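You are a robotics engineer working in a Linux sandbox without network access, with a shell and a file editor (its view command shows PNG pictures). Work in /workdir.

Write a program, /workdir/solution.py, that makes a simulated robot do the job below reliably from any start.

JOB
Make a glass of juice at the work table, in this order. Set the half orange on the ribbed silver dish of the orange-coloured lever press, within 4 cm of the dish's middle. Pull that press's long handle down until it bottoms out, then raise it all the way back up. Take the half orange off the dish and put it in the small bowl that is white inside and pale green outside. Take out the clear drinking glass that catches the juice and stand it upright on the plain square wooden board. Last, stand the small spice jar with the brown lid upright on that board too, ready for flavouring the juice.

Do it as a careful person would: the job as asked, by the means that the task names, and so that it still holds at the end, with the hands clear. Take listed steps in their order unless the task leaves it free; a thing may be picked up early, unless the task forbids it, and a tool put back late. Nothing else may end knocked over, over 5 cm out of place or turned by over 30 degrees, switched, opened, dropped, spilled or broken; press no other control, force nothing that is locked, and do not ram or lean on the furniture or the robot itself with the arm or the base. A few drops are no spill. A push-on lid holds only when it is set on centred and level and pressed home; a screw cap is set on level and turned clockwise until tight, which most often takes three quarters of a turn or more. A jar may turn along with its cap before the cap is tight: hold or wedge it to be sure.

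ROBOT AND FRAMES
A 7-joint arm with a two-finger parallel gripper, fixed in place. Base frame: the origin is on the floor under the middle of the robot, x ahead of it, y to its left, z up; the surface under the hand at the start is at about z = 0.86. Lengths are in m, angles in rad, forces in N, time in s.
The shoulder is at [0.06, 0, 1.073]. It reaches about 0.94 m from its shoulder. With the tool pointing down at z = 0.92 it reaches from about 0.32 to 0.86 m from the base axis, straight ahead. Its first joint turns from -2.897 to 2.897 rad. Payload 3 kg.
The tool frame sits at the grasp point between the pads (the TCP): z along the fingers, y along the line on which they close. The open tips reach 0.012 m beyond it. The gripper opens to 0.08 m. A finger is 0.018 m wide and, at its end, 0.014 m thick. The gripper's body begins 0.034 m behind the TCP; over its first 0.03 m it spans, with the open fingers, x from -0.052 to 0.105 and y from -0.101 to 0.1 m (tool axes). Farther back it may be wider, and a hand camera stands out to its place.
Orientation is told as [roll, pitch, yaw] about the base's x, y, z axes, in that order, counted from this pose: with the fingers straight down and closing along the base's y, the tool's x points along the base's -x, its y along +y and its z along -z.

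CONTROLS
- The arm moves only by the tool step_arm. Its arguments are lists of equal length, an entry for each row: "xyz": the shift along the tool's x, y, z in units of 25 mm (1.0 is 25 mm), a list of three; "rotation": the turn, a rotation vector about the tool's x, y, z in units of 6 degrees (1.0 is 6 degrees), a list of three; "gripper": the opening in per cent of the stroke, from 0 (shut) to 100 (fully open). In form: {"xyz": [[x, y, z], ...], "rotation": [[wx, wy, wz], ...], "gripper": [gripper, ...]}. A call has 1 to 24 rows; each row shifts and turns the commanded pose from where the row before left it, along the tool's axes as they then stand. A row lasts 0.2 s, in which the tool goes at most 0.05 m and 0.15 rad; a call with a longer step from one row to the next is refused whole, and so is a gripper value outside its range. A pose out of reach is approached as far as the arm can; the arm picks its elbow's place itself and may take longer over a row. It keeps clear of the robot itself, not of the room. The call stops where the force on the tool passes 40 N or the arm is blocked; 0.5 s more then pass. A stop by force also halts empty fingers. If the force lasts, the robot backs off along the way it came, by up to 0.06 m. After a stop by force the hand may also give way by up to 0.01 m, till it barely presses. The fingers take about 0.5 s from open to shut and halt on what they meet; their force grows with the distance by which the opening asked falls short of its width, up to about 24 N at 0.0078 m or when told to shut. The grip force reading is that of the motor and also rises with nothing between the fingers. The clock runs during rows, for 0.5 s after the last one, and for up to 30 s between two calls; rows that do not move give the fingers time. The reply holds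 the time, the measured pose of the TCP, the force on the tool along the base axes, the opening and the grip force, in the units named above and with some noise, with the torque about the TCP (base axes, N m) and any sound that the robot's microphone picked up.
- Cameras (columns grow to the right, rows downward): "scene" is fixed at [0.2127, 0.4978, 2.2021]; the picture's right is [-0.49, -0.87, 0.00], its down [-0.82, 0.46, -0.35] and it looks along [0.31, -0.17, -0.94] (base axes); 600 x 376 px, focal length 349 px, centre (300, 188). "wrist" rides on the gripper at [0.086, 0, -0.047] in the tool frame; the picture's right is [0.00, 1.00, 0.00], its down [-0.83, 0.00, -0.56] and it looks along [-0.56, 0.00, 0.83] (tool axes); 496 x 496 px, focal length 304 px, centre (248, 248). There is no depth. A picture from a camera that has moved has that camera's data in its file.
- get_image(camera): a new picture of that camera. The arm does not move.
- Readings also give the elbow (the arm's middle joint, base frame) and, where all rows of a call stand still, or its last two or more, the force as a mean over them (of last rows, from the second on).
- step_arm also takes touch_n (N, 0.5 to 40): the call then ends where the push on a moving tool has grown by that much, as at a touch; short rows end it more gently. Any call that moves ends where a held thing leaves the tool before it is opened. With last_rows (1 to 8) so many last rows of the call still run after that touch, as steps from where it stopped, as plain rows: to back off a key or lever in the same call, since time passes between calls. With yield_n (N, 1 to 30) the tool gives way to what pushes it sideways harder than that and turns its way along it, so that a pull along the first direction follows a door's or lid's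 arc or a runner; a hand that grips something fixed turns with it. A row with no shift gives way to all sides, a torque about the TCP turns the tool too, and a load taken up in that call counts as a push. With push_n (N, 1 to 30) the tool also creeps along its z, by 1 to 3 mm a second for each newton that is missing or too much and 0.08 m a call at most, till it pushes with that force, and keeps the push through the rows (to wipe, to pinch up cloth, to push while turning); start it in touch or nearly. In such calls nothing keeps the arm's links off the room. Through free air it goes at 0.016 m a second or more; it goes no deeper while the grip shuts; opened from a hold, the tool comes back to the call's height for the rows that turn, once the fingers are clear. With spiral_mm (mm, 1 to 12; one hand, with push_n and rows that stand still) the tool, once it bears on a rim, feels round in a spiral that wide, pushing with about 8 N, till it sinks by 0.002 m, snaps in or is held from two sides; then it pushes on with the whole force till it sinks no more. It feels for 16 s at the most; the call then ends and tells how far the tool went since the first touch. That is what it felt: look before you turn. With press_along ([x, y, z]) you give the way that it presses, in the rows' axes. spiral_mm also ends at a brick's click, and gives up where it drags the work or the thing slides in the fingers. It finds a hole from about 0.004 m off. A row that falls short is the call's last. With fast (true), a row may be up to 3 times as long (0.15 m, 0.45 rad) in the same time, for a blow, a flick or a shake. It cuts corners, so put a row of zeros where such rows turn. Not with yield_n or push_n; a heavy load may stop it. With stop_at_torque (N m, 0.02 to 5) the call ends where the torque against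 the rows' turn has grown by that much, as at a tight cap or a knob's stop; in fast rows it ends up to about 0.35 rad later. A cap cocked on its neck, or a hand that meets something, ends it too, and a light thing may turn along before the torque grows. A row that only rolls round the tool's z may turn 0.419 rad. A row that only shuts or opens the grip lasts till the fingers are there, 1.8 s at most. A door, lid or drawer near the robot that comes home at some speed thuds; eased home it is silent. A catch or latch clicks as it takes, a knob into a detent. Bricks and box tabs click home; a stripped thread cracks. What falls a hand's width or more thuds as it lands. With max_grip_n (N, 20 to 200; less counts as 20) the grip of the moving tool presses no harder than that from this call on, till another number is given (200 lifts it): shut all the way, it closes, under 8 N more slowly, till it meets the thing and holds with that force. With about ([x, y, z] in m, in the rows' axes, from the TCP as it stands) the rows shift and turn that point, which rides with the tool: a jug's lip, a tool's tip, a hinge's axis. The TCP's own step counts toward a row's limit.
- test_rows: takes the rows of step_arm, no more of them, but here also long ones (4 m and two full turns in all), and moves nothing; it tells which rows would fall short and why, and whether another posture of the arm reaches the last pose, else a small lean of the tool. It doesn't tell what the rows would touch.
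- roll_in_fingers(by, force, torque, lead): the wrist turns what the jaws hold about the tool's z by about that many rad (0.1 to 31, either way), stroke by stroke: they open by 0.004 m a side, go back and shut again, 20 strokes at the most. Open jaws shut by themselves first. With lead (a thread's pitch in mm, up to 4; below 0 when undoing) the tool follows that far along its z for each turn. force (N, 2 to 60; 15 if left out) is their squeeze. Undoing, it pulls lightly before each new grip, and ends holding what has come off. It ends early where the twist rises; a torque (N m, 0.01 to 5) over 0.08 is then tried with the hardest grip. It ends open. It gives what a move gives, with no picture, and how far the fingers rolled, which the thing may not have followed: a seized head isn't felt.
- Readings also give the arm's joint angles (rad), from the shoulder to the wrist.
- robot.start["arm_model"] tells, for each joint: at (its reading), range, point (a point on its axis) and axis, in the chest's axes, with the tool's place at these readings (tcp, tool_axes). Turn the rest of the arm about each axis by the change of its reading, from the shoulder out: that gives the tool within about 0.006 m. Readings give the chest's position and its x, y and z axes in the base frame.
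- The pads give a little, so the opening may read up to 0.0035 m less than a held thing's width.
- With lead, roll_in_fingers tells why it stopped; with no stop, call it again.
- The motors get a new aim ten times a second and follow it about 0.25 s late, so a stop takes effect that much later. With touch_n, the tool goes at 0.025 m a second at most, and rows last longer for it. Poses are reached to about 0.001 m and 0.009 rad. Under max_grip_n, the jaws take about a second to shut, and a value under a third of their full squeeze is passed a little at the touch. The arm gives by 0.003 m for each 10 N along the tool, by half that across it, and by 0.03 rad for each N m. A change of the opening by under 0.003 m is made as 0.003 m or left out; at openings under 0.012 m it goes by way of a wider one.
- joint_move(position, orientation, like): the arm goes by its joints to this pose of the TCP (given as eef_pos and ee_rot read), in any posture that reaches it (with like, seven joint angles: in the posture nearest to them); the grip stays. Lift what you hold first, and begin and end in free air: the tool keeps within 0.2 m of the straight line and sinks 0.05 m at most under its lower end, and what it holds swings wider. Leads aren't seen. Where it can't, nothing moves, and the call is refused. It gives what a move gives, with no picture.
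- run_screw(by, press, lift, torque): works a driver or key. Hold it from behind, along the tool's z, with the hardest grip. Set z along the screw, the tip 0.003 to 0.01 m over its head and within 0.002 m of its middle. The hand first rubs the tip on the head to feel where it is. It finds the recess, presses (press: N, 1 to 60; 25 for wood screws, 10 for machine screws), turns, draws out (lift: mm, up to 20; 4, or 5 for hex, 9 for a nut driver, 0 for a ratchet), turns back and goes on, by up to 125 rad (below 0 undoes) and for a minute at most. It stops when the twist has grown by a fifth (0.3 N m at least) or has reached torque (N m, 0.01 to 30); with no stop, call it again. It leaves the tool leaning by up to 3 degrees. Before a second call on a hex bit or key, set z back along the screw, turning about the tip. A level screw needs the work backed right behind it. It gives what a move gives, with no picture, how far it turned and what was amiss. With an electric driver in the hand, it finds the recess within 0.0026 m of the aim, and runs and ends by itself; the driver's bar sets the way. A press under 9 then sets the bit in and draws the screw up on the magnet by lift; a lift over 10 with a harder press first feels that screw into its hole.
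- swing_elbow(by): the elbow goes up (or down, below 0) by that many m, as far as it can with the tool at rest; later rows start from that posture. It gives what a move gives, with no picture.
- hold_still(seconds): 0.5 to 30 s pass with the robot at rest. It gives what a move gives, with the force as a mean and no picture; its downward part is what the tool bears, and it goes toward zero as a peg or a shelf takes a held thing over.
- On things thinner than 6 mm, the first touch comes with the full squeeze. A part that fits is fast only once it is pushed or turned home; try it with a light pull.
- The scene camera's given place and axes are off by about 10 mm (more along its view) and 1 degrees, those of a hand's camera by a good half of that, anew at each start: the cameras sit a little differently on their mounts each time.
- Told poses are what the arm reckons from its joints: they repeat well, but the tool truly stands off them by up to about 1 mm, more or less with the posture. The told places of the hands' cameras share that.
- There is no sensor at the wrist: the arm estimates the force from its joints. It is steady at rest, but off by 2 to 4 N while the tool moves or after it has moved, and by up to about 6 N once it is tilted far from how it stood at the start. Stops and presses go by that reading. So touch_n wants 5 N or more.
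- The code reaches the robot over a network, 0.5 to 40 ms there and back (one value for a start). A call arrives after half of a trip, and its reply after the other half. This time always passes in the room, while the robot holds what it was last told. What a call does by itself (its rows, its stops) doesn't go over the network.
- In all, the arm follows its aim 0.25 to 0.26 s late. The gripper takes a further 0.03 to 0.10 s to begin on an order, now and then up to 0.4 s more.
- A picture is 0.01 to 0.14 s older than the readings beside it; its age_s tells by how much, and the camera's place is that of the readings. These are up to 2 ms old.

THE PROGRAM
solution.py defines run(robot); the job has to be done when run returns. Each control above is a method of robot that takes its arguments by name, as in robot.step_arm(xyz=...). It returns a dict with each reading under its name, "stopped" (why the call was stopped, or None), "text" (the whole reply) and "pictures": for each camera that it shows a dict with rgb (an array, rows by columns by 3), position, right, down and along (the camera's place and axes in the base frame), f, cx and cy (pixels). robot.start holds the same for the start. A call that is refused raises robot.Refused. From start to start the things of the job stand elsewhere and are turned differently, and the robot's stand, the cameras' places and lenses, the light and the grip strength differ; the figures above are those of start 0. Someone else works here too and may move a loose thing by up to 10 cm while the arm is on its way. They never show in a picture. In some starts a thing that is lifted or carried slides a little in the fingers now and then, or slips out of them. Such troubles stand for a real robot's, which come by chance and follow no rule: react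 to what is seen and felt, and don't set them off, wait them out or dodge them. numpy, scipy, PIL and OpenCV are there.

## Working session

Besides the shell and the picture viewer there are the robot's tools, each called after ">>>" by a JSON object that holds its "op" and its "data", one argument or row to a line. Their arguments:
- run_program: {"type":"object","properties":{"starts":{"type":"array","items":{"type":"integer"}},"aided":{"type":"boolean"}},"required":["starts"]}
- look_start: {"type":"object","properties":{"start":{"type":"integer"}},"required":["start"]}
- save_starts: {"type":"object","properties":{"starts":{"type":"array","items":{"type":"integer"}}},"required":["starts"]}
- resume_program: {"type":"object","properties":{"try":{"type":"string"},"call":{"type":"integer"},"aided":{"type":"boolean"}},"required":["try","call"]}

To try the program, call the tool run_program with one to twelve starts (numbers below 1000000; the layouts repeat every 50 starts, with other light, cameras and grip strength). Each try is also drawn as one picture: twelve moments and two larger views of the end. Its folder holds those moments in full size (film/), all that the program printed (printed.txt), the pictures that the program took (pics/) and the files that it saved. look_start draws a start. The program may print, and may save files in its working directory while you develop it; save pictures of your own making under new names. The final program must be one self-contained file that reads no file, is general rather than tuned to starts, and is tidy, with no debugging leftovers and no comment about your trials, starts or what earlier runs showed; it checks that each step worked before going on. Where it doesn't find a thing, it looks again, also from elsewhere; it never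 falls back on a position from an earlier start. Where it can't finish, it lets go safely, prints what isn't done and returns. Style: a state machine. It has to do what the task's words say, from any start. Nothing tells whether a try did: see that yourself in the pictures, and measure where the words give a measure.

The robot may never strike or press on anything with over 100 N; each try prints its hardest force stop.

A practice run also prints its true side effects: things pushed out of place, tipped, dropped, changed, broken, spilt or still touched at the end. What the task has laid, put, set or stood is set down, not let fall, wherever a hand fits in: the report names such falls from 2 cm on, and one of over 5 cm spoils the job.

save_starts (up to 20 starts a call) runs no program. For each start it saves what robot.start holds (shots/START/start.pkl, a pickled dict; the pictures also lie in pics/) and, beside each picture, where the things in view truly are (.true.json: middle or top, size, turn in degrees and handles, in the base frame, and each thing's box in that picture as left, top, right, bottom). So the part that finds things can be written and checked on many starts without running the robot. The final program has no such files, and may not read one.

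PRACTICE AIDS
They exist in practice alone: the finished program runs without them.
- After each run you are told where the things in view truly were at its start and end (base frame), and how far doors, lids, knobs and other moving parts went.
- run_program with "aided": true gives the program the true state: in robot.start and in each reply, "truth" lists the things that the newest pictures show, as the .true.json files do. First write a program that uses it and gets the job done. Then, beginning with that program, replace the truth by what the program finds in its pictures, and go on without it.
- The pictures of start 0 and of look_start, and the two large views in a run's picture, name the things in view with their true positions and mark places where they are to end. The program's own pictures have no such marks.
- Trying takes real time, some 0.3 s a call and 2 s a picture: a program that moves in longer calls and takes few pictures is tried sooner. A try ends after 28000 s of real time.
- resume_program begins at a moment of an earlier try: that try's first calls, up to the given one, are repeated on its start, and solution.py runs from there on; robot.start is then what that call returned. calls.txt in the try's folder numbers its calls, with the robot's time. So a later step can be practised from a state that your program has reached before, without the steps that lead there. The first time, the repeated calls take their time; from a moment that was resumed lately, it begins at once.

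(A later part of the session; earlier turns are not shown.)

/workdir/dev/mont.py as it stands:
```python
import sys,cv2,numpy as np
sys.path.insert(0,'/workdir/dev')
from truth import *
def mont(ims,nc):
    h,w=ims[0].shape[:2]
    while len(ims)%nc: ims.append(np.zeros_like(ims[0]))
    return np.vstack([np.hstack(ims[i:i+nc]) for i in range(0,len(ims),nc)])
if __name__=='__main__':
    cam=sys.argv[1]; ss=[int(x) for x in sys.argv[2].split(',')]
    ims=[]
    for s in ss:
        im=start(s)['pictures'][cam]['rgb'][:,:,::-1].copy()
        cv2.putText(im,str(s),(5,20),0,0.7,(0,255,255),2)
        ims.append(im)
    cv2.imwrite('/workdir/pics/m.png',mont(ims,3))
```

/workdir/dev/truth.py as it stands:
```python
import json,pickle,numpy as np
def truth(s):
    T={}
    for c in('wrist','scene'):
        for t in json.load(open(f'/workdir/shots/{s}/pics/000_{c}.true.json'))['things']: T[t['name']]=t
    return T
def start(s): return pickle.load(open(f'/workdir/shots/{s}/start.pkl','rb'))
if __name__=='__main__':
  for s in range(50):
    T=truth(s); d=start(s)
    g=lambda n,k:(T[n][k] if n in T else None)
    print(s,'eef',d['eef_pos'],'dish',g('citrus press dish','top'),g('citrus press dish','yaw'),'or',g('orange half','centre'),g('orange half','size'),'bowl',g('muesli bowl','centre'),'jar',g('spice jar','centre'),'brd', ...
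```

View /workdir/pics/m1.png

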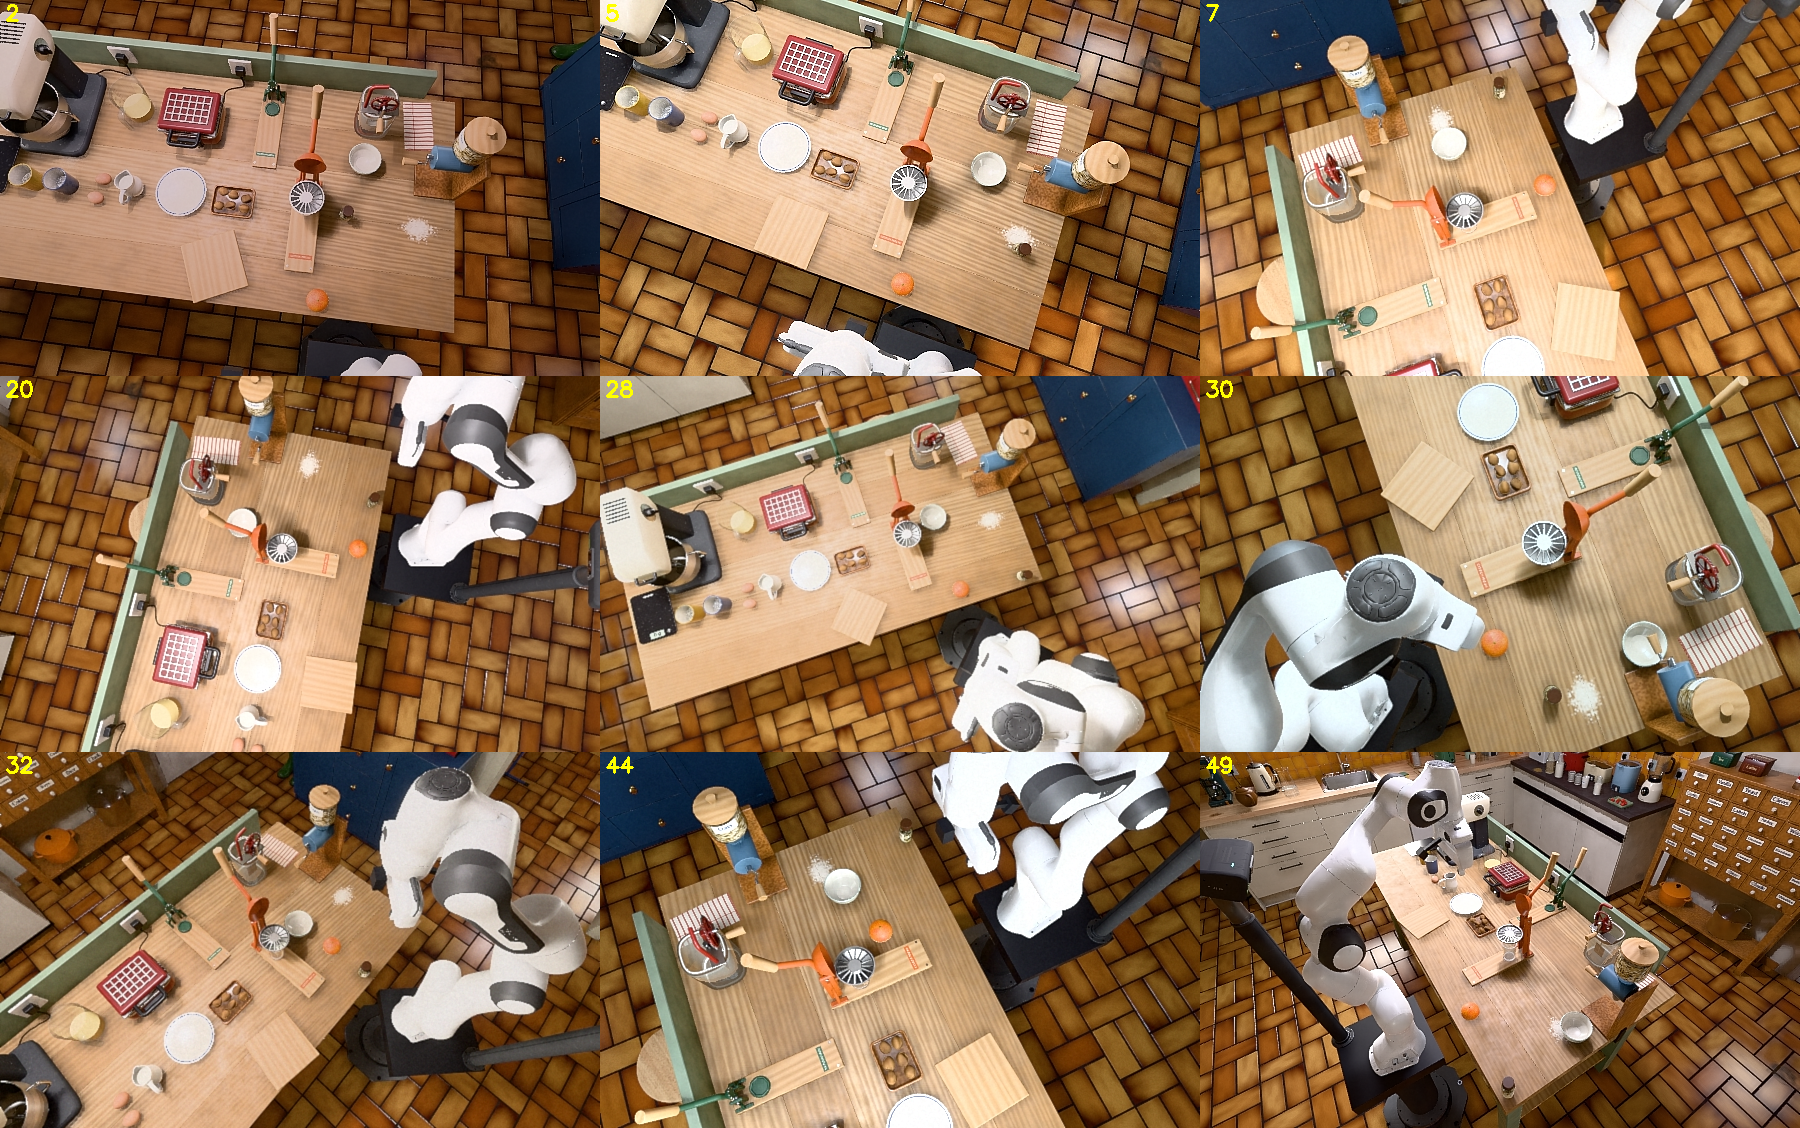

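View /workdir/pics/m.png

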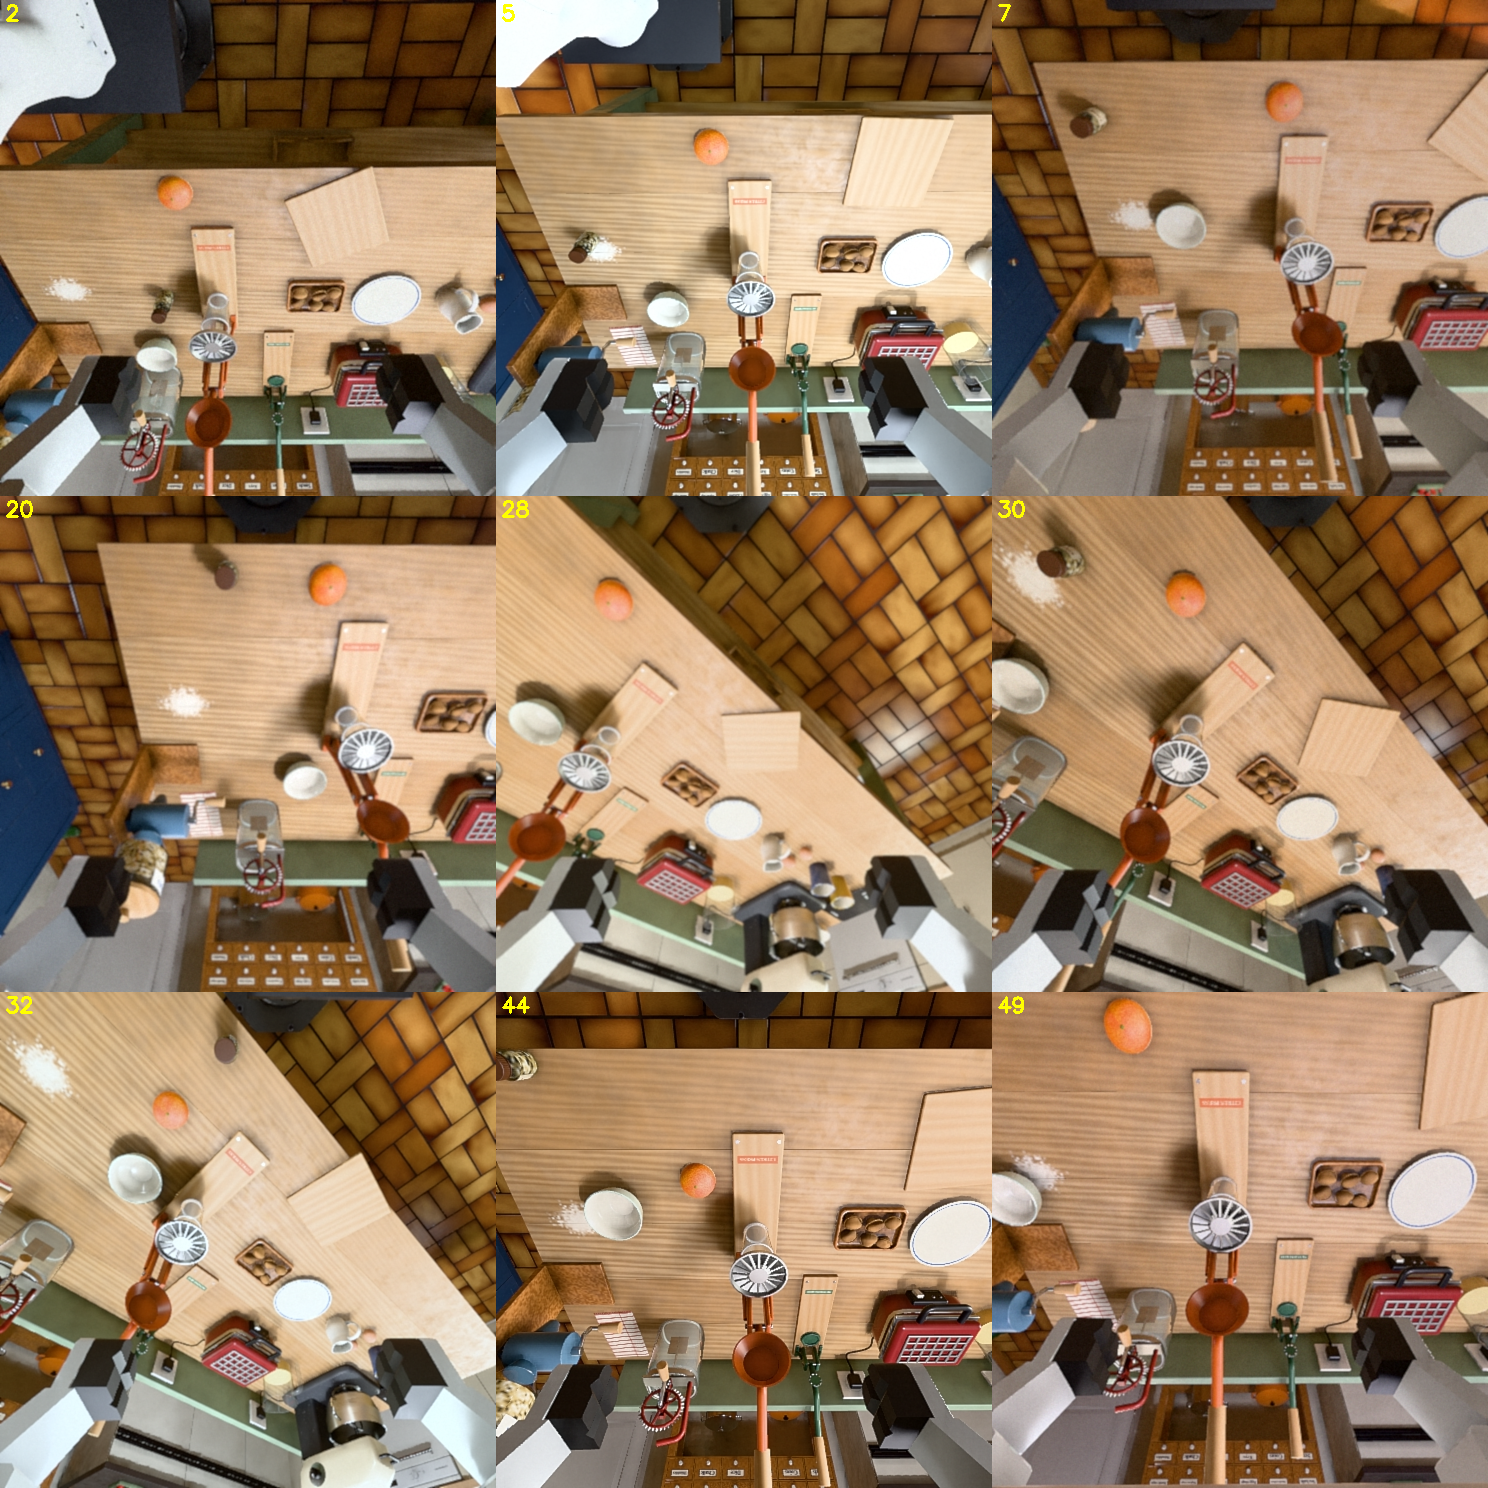

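```bash
cd /workdir; cat > dev/lib0.py <<'E'
import json, pickle, time
import numpy as np, cv2
from scipy.spatial.transform import Rotation as Rot
R0=np.diag([-1.,1.,-1.])
CAM_P=np.array([0.086,0,-0.047])
_a=np.array([-0.5595,0,0.8288]); CAM_R=np.array([[0,1.,0],[-_a[2],0,_a[0]],_a]).T
def unit(v): v=np.asarray(v,float); return v/np.linalg.norm(v)
def rot(axis,a): return Rot.from_rotvec(unit(axis)*a).as_matrix()
def R_of(r): return Rot.from_euler('xyz',r['ee_rot']).as_matrix()@R0
def rpy(R): return Rot.from_matrix(R@R0).as_euler('xyz').tolist()
def frame(z,xhint):
    z=unit(z); x=unit(np.asarray(xhint,float)-z*np.dot(xhint,z)); return np.array([x,np.cross(z,x),z]).T
def look_pose(cam,target,up):
    a=unit(np.asarray(target,float)-cam); d=unit(-(np.asarray(up,float)-a*np.dot(up,a))); r=np.cross(d,a)
    R=np.array([r,d,a]).T@CAM_R.T
    return np.asarray(cam)-R@CAM_P,R
class Kin:
    def __init__(s,start):
        m=start['arm_model']; s.at=np.array(m['at']); s.lo,s.hi=np.array(m['range']).T
        c=np.array(start['chest position']); s.pt=np.array(m['point'])+c; s.ax=np.array([unit(a) for a in m['axis']])
        s.tcp=np.array(m['tcp'])+c; s.R=Rot.from_matrix(np.array(m['tool_axes']).T).as_matrix()
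    def fk(s,q):
        Rs=Rot.from_rotvec(s.ax*(q-s.at)[:,None]).as_matrix()
        R=np.eye(3); t=np.zeros(3); P=[];A=[]
        for i in range(7):
            P.append(R@s.pt[i]+t); A.append(R@s.ax[i])
            t=t+R@(s.pt[i]-Rs[i]@s.pt[i]); R=R@Rs[i]
        return R@s.tcp+t,R@s.R,np.array(P),np.array(A)
    def ik(s,p,R,q0,n=80,centre=0.0):
        q=np.array(q0,float); mid=(s.lo+s.hi)/2; half=(s.hi-s.lo)/2
        for k in range(n):
            pp,RR,P,A=s.fk(q)
            e=np.r_[p-pp,0.3*Rot.from_matrix(R@RR.T).as_rotvec()]
            J=np.vstack([np.cross(A,pp-P).T,0.3*A.T])
            err=np.linalg.norm(e)
            if err<2e-4 and (centre==0 or k>n//2): break
            Ji=J.T@np.linalg.inv(J@J.T+(1e-4+0.02*err)*np.eye(6))
            u=(q-mid)/half
            dq=Ji@e-(np.eye(7)-Ji@J)@(centre*u**5 if k<n-10 else 0*u)
            q=np.clip(q+dq*min(1,0.3/ (np.abs(dq).max()+1e-9)),s.lo+0.02,s.hi-0.02)
        return q,err
    def margin(s,q): return np.minimum(q-s.lo,s.hi-q)
class Arm:
    def __init__(s,robot):
        s.robot=robot; s.kin=Kin(robot.start); s.grip=100; s.take(robot.start); s.n=0
    def take(s,r):
        s.r=r; s.p=np.array(r['eef_pos']); s.R=R_of(r); s.q=np.array(r['joint angles']); s.F=np.array(r['wrist_force']); s.w=r['width']
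        return r
    def log(s,tag=''):
        r=s.r; print(tag,'t',r['t'],'p',r['eef_pos'],'rot',r['ee_rot'],'F',r['wrist_force'],'T',r['ft_torque'],'w',r['width'],'ff',r['finger_force'],'q',r['joint angles'],'stop',r['stopped'],[l for l in r['text'].split('\n') if l.split(':')[0] not in ('t','eef_pos','ee_rot','wrist_force','ft_torque','width','finger_force','joint angles','elbow','chest position','chest axes')])
    def rows(s,poses,step=0.04,turn=0.12):
        p,R=s.p,s.R; X=[];W=[]
        for p1,R1 in poses:
            rv=Rot.from_matrix(R.T@R1).as_rotvec(); n=max(1,int(np.ceil(max(np.linalg.norm(p1-p)/step,np.linalg.norm(rv)/turn))))
            dp=(p1-p)/n; dR=Rot.from_rotvec(rv/n).as_matrix()
            for i in range(n):
                X.append((R.T@dp/0.025).tolist()); W.append((rv/n/np.radians(6)).tolist()); R=R@dR
            p=np.array(p1,float)
        return X,W
    def path(s,poses,step=0.04,turn=0.12,**kw):
        X,W=s.rows(poses,step,turn)
        for i in range(0,len(X),24):
            r=s.take(s.robot.step_arm(xyz=X[i:i+24],rotation=W[i:i+24],gripper=[s.grip]*len(X[i:i+24]),**kw))
            if r['stopped']: break
        return r
    def go(s,p,R=None,**kw): return s.path([(np.array(p,float),s.R if R is None else R)],**kw)
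    def fingers(s,pc,n=1,**kw):
        s.grip=pc; return s.take(s.robot.step_arm(xyz=[[0,0,0]]*n,rotation=[[0,0,0]]*n,gripper=[pc]*n,**kw))
    def jmove(s,p,R,like=None):
        kw={} if like is None else {'like':[float(x) for x in like]}
        return s.take(s.robot.joint_move(position=[float(x) for x in p],orientation=rpy(R),**kw))
    def shot(s,name,cam='wrist'):
        r=s.robot.get_image(camera=cam); pic=r['pictures'][cam]
        pickle.dump({'pic':pic,'p':s.p,'R':s.R,'truth':r.get('truth')},open(f'{name}.pkl','wb')); return pic
def things(r):
    return {t['name']:t for t in r['truth']}
E
cat > dev/e1.py <<'E'
def run(robot):
    a=Arm(robot)
    print(robot.start.keys()); print(robot.start['truth'])
    T=things(robot.start); D=np.array(T['citrus press dish']['top'])
    t0=time.time()
    r=a.go(a.p+[0,0,-0.05]); a.log('down'); print(r.keys(), r['pictures'].keys(), time.time()-t0)
    views=[(D+[-0.12,0,0.30],D+[0,0,0],[-1,0,0]),
           (D+[-0.25,0,0.12],D+[0,0,0.02],[0,0,-1]),
           (D+[-0.28,0,0.0],D+[0,0,-0.02],[0,0,-1]),
           (D+[-0.2,-0.25,0.05],D+[0.03,0,0.0],[0,0,-1]),
           (D+[0.0,-0.30,0.02],D+[0.02,0,0.0],[0,0,-1]),
           (D+[0.03,-0.33,0.16],D+[0.08,0,0.12],[0,0,-1]),
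           (D+[-0.25,-0.1,0.3],D+[0.1,0,0.15],[0,0,-1]),
           ]
    for i,(c,t,up) in enumerate(views):
        p,R=look_pose(c,t,up)
        q,e=a.kin.ik(p,R,a.q,centre=0.3); print(i,p,rpy(R),q.round(2),e)
        if e>1e-3: continue
        try:
            a.jmove(p,R,q); a.log(f'v{i}')
        except robot.Refused as ex:
            print('refused',ex); continue
        a.shot(f'v{i}'); a.shot(f's{i}','scene')
E
cat dev/lib0.py dev/e1.py > solution.py
python3 - <<'E'
import sys; sys.path.insert(0,'/workdir/dev')
from lib0 import *; from truth import *
st=start(1); k=Kin(st); D=np.array([0.605,0.33,1.029])
print(k.fk(np.zeros(7)))
views=[(D+[-0.12,0,0.30],D+[0,0,0],[-1,0,0]),
           (D+[-0.25,0,0.12],D+[0,0,0.02],[0,0,-1]),
           (D+[-0.28,0,0.0],D+[0,0,-0.02],[0,0,-1]),
           (D+[-0.2,-0.25,0.05],D+[0.03,0,0.0],[0,0,-1]),
           (D+[0.0,-0.30,0.02],D+[0.02,0,0.0],[0,0,-1]),
           (D+[0.03,-0.33,0.16],D+[0.08,0,0.12],[0,0,-1]),
           (D+[-0.25,-0.1,0.3],D+[0.1,0,0.15],[0,0,-1]),
           ]
q=np.array(st['joint angles'])
for c,t,up in views:
    p,R=look_pose(c,t,up); q1,e=k.ik(p,R,q,centre=0.3); print(p.round(3),R[:,2].round(2),q1.round(2),round(e,4))
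    if e<1e-3:q=q1
E
```

```text
(array([-2.78588467e-02, -5.75801588e-05,  1.98026555e+00]), array([[ 9.99999989e-01,  1.48770308e-04,  2.22896747e-05],
       [-1.48771358e-04,  9.99999988e-01,  4.71085668e-05],
       [-2.22826661e-05, -4.71118823e-05,  9.99999999e-01]]), array([[ 6.00000000e-02, -1.00000000e-04,  1.07320000e+00],
       [ 6.00000000e-02, -1.00000000e-04,  1.07320000e+00],
       [ 6.00092991e-02, -4.66278315e-05,  1.38922852e+00],
       [ 1.42490665e-01, -1.05921196e-04,  1.38925461e+00],
       [ 6.01185773e-02, -7.40312252e-05,  1.77329734e+00],
       [ 6.01185773e-02, -7.40312252e-05,  1.77329734e+00],
       [-2.78512926e-02, -1.22045280e-04,  1.88026532e+00]]), array([[ 0.00000000e+00,  0.00000000e+00,  1.00000000e+00],
       [-6.32052476e-05,  9.99999998e-01,  0.00000000e+00],
       [ 2.50286456e-05, -3.01503349e-05,  9.99999999e-01],
       [ 8.19571478e-05,  9.99999997e-01,  1.59169844e-05],
       [ 1.14893175e-04, -1.93365560e-05,  9.99999993e-01],
       [ 7.34461524e-05,  9.99999996e-01, -4.65001427e-05],
       [ 2.28092659e-05,  4.43785034e-05,  9.99999999e-01]]))
[0.559 0.33  1.265] [-0.21  0.   -0.98] [0.53 0.33 0.02 1.09 0.11 1.9  0.57] 0.0
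[0.453 0.33  1.158] [ 0.56  0.   -0.83] [ 0.42 -0.38  0.34  2.38 -0.43  0.72  1.03] 0.0
[0.415 0.33  1.068] [ 0.79  0.   -0.62] [-0.26 -0.75  1.13  2.72 -0.17  0.18  1.12] 0.0
[0.468 0.148 1.111] [ 0.5   0.54 -0.67] [ 0.42 -0.26 -0.45  2.41 -2.17 -0.56  1.55] 0.02
[0.611 0.12  1.088] [ 0.05  0.79 -0.61] [-0.66  0.62  0.71  1.48 -2.58 -0.56  1.36] 0.235
[0.649 0.091 1.223] [ 0.11  0.75 -0.65] [-0.56  0.49  0.53  1.15 -2.51 -0.56  1.59] 0.3324
[0.449 0.257 1.337] [ 0.53  0.15 -0.83] [ 0.3  -0.6   0.25  2.15 -0.01  1.01  0.27] 0.0
```

```bash
cd /workdir; cat >> dev/lib0.py <<'E'
def best_ik(k,p,R,q0,n=12,seed=0):
    rng=np.random.default_rng(seed); out=[]
    for i in range(n):
        s=q0 if i==0 else np.clip(q0+rng.normal(0,0.8,7),k.lo,k.hi)
        q,e=k.ik(p,R,s,centre=0.3)
        if e<1e-3: out.append((np.linalg.norm(q-q0)+2*np.sum(np.maximum(0,0.3-k.margin(q))),q))
    return min(out,key=lambda x:x[0])[1] if out else None
E
python3 - <<'E'
import sys; sys.path.insert(0,'/workdir/dev')
from lib0 import *; from truth import *
st=start(1); k=Kin(st); D=np.array([0.605,0.33,1.029])
views=[(D+[-0.12,0,0.30],D+[0,0,0],[-1,0,0]),
           (D+[-0.25,0,0.12],D+[0,0,0.02],[0,0,-1]),
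           (D+[-0.28,0,0.0],D+[0,0,-0.02],[0,0,-1]),
           (D+[-0.2,-0.2,0.02],D+[0.0,0,-0.02],[0,0,-1]),
           (D+[-0.1,-0.25,0.0],D+[0.0,0,-0.02],[0,0,-1]),
           (D+[0.0,-0.27,0.02],D+[0.02,0,-0.03],[0,0,-1]),
           (D+[0.0,-0.33,0.16],D+[0.08,0,0.10],[0,0,-1]),
           (D+[-0.25,-0.1,0.3],D+[0.1,0,0.15],[0,0,-1]),
           ]
q=np.array(st['joint angles'])
for c,t,up in views:
    p,R=look_pose(c,t,up); t0=time.time(); q1=best_ik(k,p,R,q); print(p.round(3),R[:,2].round(2),None if q1 is None else q1.round(2),time.time()-t0)
    if q1 is not None:q=q1
E
```

```text
[0.559 0.33  1.265] [-0.21  0.   -0.98] [0.53 0.33 0.02 1.09 0.11 1.9  0.57] 0.09644436836242676
[0.453 0.33  1.158] [ 0.56  0.   -0.83] [ 0.46 -0.37  0.3   2.38 -0.45  0.73  1.04] 0.08881068229675293
[0.415 0.33  1.068] [ 0.79  0.   -0.62] [-0.22 -0.69  1.05  2.7  -0.45  0.21  1.32] 0.08319449424743652
[0.47  0.195 1.081] [ 0.52  0.52 -0.67] [ 0.47 -0.23 -0.39  2.5  -1.94 -0.46  1.41] 0.10525226593017578
[0.538 0.164 1.067] [ 0.29  0.73 -0.62] [ 1.53 -0.97 -1.38  2.59 -0.44  0.33 -0.77] 0.150285005569458
[0.612 0.154 1.077] [ 0.05  0.71 -0.7 ] [ 1.8  -0.99 -1.49  2.17 -0.33  0.79 -1.09] 0.08976221084594727
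[0.627 0.091 1.218] [ 0.17  0.7  -0.7 ] [ 1.64 -0.91 -1.28  1.98 -0.22  0.99 -0.96] 0.08087873458862305
[0.449 0.257 1.337] [ 0.53  0.15 -0.83] [ 1.24 -0.63 -0.4   2.11 -0.59  1.15  0.69] 0.08535075187683105
```

```bash
cd /workdir; cat > dev/e1.py <<'E'
def run(robot):
    a=Arm(robot)
    print(robot.start.keys()); print(robot.start['truth'])
    T=things(robot.start); D=np.array(T['citrus press dish']['top'])
    t0=time.time()
    r=a.go(a.p+[0,0,-0.05]); a.log('down'); print(r.keys(), r['pictures'].keys(), time.time()-t0)
    views=[(D+[-0.12,0,0.30],D+[0,0,0],[-1,0,0]),
           (D+[-0.25,0,0.12],D+[0,0,0.02],[0,0,-1]),
           (D+[-0.28,0,0.0],D+[0,0,-0.02],[0,0,-1]),
           (D+[-0.2,-0.2,0.02],D+[0.0,0,-0.02],[0,0,-1]),
           (D+[-0.1,-0.25,0.0],D+[0.0,0,-0.02],[0,0,-1]),
           (D+[0.0,-0.27,0.02],D+[0.02,0,-0.03],[0,0,-1]),
           (D+[0.0,-0.33,0.16],D+[0.08,0,0.10],[0,0,-1]),
           (D+[-0.25,-0.1,0.3],D+[0.1,0,0.15],[0,0,-1]),
           ]
    for i,(c,t,up) in enumerate(views):
        p,R=look_pose(c,t,up)
        q=best_ik(a.kin,p,R,a.q)
        if q is None: continue
        try:
            a.jmove(p,R,q); a.log(f'v{i}')
        except robot.Refused as ex:
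            print('refused',ex); continue
        a.shot(f'v{i}'); a.shot(f's{i}','scene')
E
cat dev/lib0.py dev/e1.py > solution.py
```

```text
(no output)
```

>>> {"op": "run_program", "data": {
  "starts": [1],
  "aided": true
}}

```text
start 1: the program ran to its end; ended at 17 s after 23 calls; force stops 0; side effects: none; picture: runs/005_start1/film.png
truly, at the start (base frame, m): orange half middle [0.42, 0.16, 0.878], turned 62.0 degrees; citrus press dish top [0.605, 0.33, 1.029], turned -90.0 degrees; citrus press lever middle [0.726, 0.33, 1.212], turned to -0.0 degrees (shut 0.0, open 106.0); muesli bowl middle [0.687, 0.086, 0.89], turned -163.0 degrees; juice glass middle [0.605, 0.33, 0.924], turned 90.0 degrees; fruit board top [0.368, 0.519, 0.871], turned 75.0 degrees; spice jar middle [0.605, -0.027, 0.903], turned 3.0 degrees
truly, at the end (base frame, m): citrus press dish top [0.605, 0.33, 1.029], turned -90.0 degrees; citrus press lever middle [0.726, 0.33, 1.212], turned to -0.0 degrees (shut 0.0, open 106.0); muesli bowl middle [0.687, 0.086, 0.89], turned -163.0 degrees; juice glass middle [0.605, 0.33, 0.924], turned 90.0 degrees; fruit board top [0.368, 0.519, 0.871], turned 75.0 degrees; spice jar middle [0.605, -0.027, 0.903], turned 3.0 degrees
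truly, parts that move: citrus press lever turns from 0 (shut) to 106 (open) degrees: -0 at the start, -0 to -0 on the way, -0 at the end; churn crank turns from 0 (shut) to 360 (open) degrees: -0 at the start, -0 to -0 on the way, -0 at the end; oat flaker crank turns from 0 (shut) to 360 (open) degrees: 0 at the start, 0 to 0 on the way, 0 at the end; churn paddle turns from 0 (shut) to 360 (open) degrees: -0 at the start, -0 to -0 on the way, -0 at the end
.33, 1.297]], 'moves': 'turns', 'axis': [0.0, -1.0, 0.0], 'pivot': [0.685, 0.33, 1.079], 'now': -0.0, 'shut_open': [0.0, 106.0]}, {'name': 'muesli bowl', 'centre': [0.687, 0.086, 0.89], 'size': [0.116, 0.116, 0.061], 'yaw': -163.0, 'tilt': 0, 'foot_top_z': [0.86, 0.921]}, {'name': 'juice glass', 'centre': [0.605, 0.33, 0.924], 'size': [0.068, 0.065, 0.095], 'yaw': 90.0, 'tilt': 0, 'foot_top_z': [0.876, 0.971]}, {'name': 'fruit board', 'top': [0.368, 0.519, 0.871], 'size': [0.18, 0.17], 'yaw': 75.0}, {'name': 'spice jar', 'centre': [0.605, -0.027, 0.903], 'size': [0.044, 0.044, 0.086], 'yaw': 3.0, 'tilt': 0, 'foot_top_z': [0.86, 0.946]}]
down t 1.1 p [0.3747, 0.2212, 1.3682] rot [0.0, 0.003, -0.003] F [2.4, -2.2, 1.0] T [0.18, 0.28, 0.03] w 0.0802 ff 0.1 q [0.51, -0.417, 0.07, 1.723, 0.031, 1.838, 0.585] stop None ["joints allow a turn about the tool's z of: [1.571, -5.236]"]
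dict_keys(['stopped', 'text', 't', 'eef_pos', 'ee_rot', 'wrist_force', 'ft_torque', 'width', 'finger_force', 'joint angles', 'elbow', "joints allow a turn about the tool's z of", 'chest position', 'chest axes', 'truth', 'pictures']) dict_keys([]) 1.5207099914550781
v0 t 3.1 p [0.5595, 0.3301, 1.2652] rot [0.0, 0.213, 0.002] F [0.3, -2.6, 0.0] T [0.1, -0.04, 0.06] w 0.0802 ff 0.1 q [0.489, 0.333, 0.072, 1.089, 0.094, 1.899, 0.579] stop None []
v1 t 6.0 p [0.4523, 0.3295, 1.1586] rot [-0.003, -0.597, 0.003] F [1.7, -2.0, 0.9] T [0.23, 0.36, 0.33] w 0.0802 ff 0.1 q [0.443, -0.377, 0.318, 2.379, -0.44, 0.726, 1.037] stop None []
refused it found no way there; nothing moved
v3 t 9.1 p [0.4704, 0.195, 1.0813] rot [-0.007, -0.836, 0.789] F [1.3, -4.5, 1.8] T [0.34, 0.5, 0.58] w 0.0802 ff 0.0 q [1.152, -0.651, -0.969, 2.805, -0.918, 0.045, 0.215] stop None []
v4 t 11.1 p [0.5387, 0.1639, 1.0672] rot [-0.004, -0.904, 1.192] F [0.8, -3.7, 0.8] T [0.14, 0.33, 0.33] w 0.0802 ff 0.0 q [1.56, -1.07, -1.419, 2.573, -0.67, 0.382, -0.611] stop None []
v5 t 12.6 p [0.6119, 0.1534, 1.0774] rot [0.0, -0.796, 1.499] F [2.3, -3.3, 2.4] T [0.08, 0.37, 0.07] w 0.0802 ff 0.1 q [1.803, -1.0, -1.494, 2.168, -0.337, 0.799, -1.087] stop None []
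v6 t 14.0 p [0.6273, 0.0907, 1.218] rot [-0.007, -0.805, 1.337] F [0.0, -3.4, 2.5] T [0.13, 0.26, 0.13] w 0.0802 ff 0.1 q [1.655, -0.937, -1.272, 1.984, -0.262, 0.993, -0.941] stop None []
v7 t 17.1 p [0.4492, 0.2562, 1.3373] rot [0.002, -0.585, 0.272] F [1.0, -2.6, 2.7] T [0.28, 0.32, 0.32] w 0.0802 ff 0.0 q [1.293, -0.648, -0.431, 2.11, -0.627, 1.171, 0.717] stop None []
```

```bash
cd /workdir; ls runs/005_start1 runs/005_start1/*/; cat runs/005_start1/calls.txt | head -8; python3 - <<'E'
import sys; sys.path.insert(0,'/workdir/dev')
import pickle,cv2,numpy as np
from mont import mont
ims=[]
for i in (0,1,3,4,5,6):
    im=pickle.load(open(f'runs/005_start1/v{i}.pkl','rb'))['pic']['rgb'][::-1,::-1,::-1]
    ims.append(cv2.resize(im,None,fx=1.3,fy=1.3,interpolation=cv2.INTER_CUBIC))
cv2.imwrite('pics/m.png',mont(ims,3))
E
```

```text
runs/005_start1:
calls.txt
film
film.png
pics
printed.txt
s0.pkl
s1.pkl
s3.pkl
s4.pkl
s5.pkl
s6.pkl
s7.pkl
solution.py
v0.pkl
v1.pkl
v3.pkl
v4.pkl
v5.pkl
v6.pkl
v7.pkl

runs/005_start1/film/:
00_0s.png
01_3s.png
02_3s.png
03_6s.png
04_9s.png
05_11s.png
06_11s.png
07_13s.png
08_14s.png
09_17s.png
10_17s.png
11_17s.png

runs/005_start1/pics/:
000_scene.json
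000_scene.png
000_wrist.json
000_wrist.png
003_wrist.json
003_wrist.png
004_scene.json
004_scene.png
006_wrist.json
006_wrist.png
007_scene.json
007_scene.png
010_wrist.json
010_wrist.png
011_scene.json
011_scene.png
013_wrist.json
013_wrist.png
014_scene.json
014_scene.png
016_wrist.json
016_wrist.png
017_scene.json
017_scene.png
019_wrist.json
019_wrist.png
020_scene.json
020_scene.png
022_wrist.json
022_wrist.png
023_scene.json
023_scene.png
1 1.1 s step_arm
2 3.1 s joint_move
3 3.1 s get_image
4 3.1 s get_image
5 6.0 s joint_move
6 6.0 s get_image
7 6.1 s get_image
8 9.1 s joint_move
```

View /workdir/runs/005_start1/film.png

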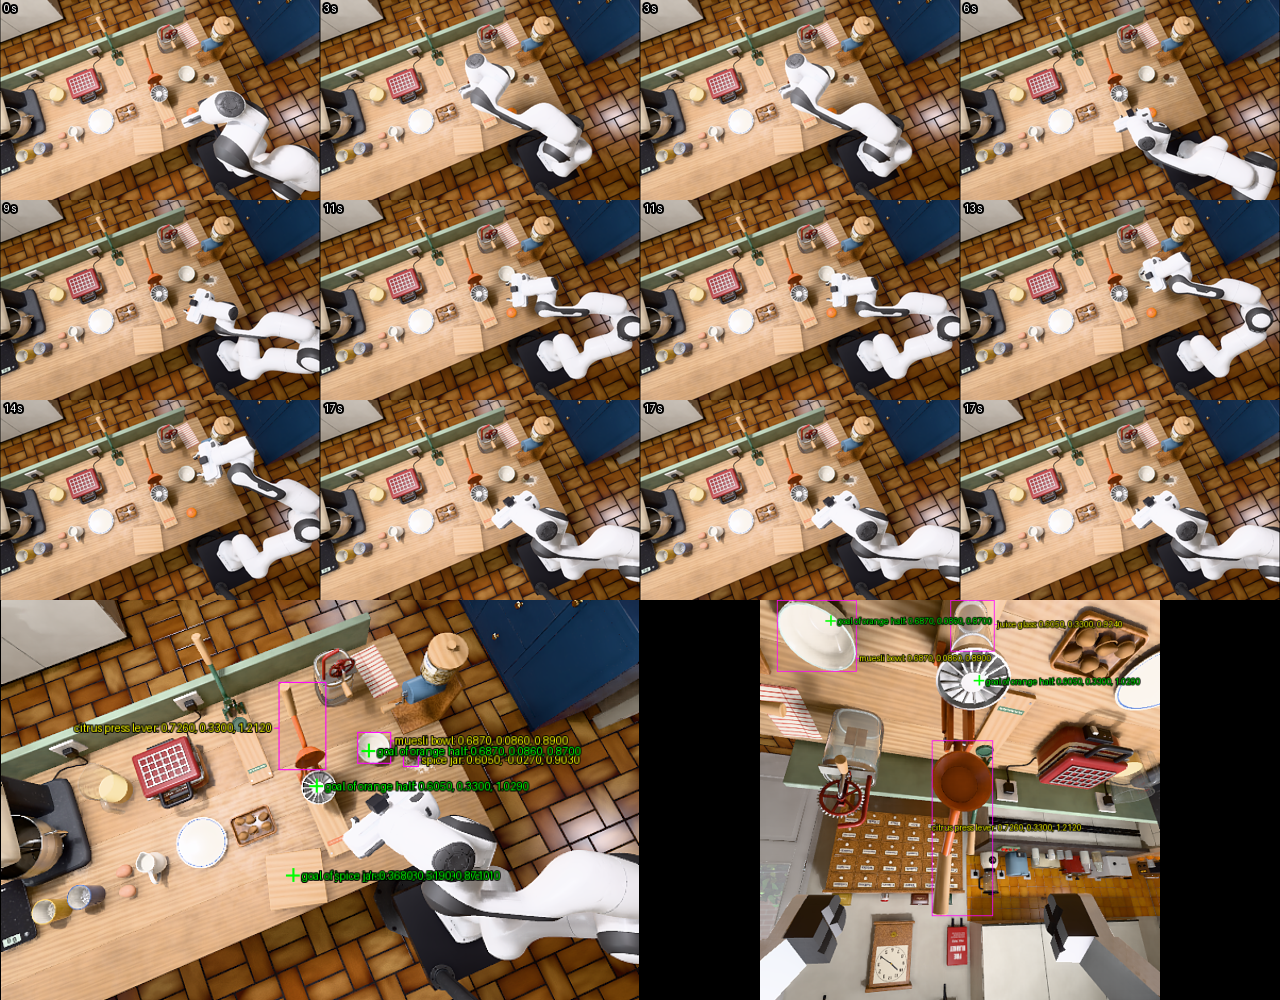

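View /workdir/pics/m.png

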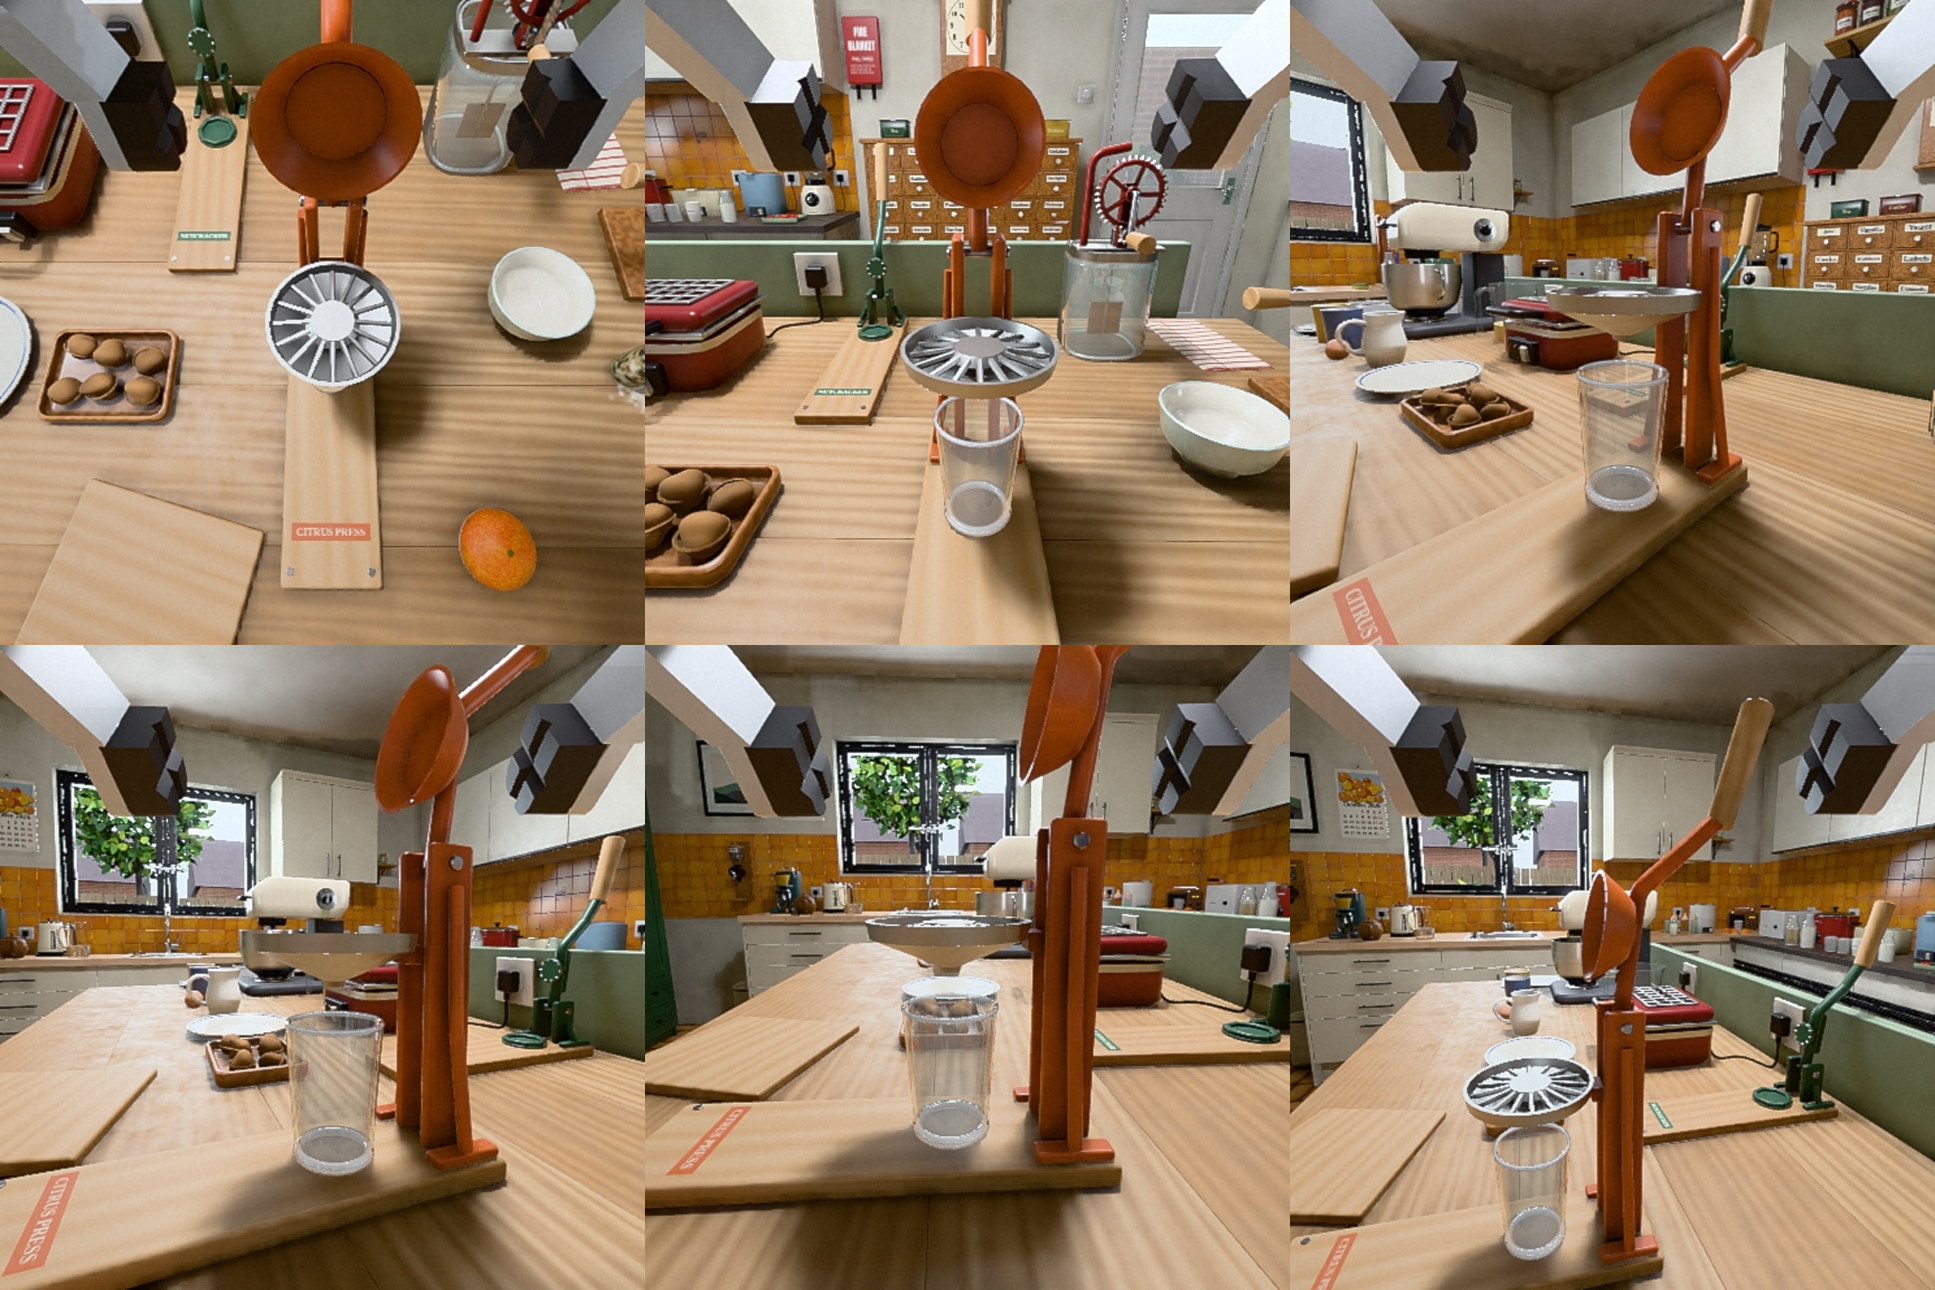

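```bash
cd /workdir; cat > dev/rect.py <<'E'
import numpy as np,cv2
def proj(pic,P):
    d=np.asarray(P,float)-pic['position']; z=d@pic['along']
    return np.stack([pic['cx']+pic['f']*(d@pic['right'])/z,pic['cy']+pic['f']*(d@pic['down'])/z],-1)
def rect(pic,o,u,v,ur,vr,res,grid=0.02):
    us=np.arange(ur[0],ur[1],res); vs=np.arange(vr[1],vr[0],-res)
    P=np.array(o)+us[None,:,None]*np.array(u)+vs[:,None,None]*np.array(v)
    uv=(proj(pic,P)-0.5).astype(np.float32)
    im=cv2.remap(pic['rgb'][:,:,::-1].copy(),uv[...,0],uv[...,1],cv2.INTER_CUBIC)
    if grid:
        ov=im.copy()
        for a in np.arange(np.ceil(ur[0]/grid)*grid,ur[1],grid):
            x=int(round((a-ur[0])/res)); cv2.line(ov,(x,0),(x,im.shape[0]),(255,255,0),1); cv2.putText(im,f'{a*100:.0f}',(x+1,10),0,0.35,(0,255,255),1);cv2.putText(ov,f'{a*100:.0f}',(x+1,10),0,0.35,(0,255,255),1)
        for a in np.arange(np.ceil(vr[0]/grid)*grid,vr[1],grid):
            y=int(round((vr[1]-a)/res)); cv2.line(ov,(0,y),(im.shape[1],y),(255,255,0),1); cv2.putText(im,f'{a*100:.0f}',(0,y-1),0,0.35,(0,255,255),1); cv2.putText(ov,f'{a*100:.0f}',(0,y-1),0,0.35,(0,255,255),1)
        im=cv2.addWeighted(im,0.65,ov,0.35,0)
    return im
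E
python3 - <<'E'
import sys; sys.path.insert(0,'/workdir/dev')
import pickle
from rect import *
L=lambda i:pickle.load(open(f'runs/005_start1/v{i}.pkl','rb'))['pic']
a=rect(L(5),[0.605,0.33,0],[1,0,0],[0,0,1],(-0.12,0.16),(0.84,1.36),0.0005)
b=rect(L(6),[0.605,0.33,0],[1,0,0],[0,0,1],(-0.10,0.26),(0.84,1.36),0.0005)
c=rect(L(0),[0.605,0.33,1.029],[0,-1,0],[1,0,0],(-0.1,0.1),(-0.1,0.1),0.0005)
d=rect(L(0),[0.605,0.33,0.876],[0,-1,0],[1,0,0],(-0.1,0.1),(-0.30,0.02),0.0005)
cd=np.vstack([c,d])[:a.shape[0]]
cv2.imwrite('pics/m.png',np.hstack([a,b,cd]))
print({k:v for k,v in L(5).items() if k!='rgb'})
E
```

```text
Traceback (most recent call last):
  File "<stdin>", line 10, in <module>
ValueError: all the input array dimensions except for the concatenation axis must match exactly, but along dimension 0, the array at index 0 has size 1041 and the array at index 2 has size 1040
```

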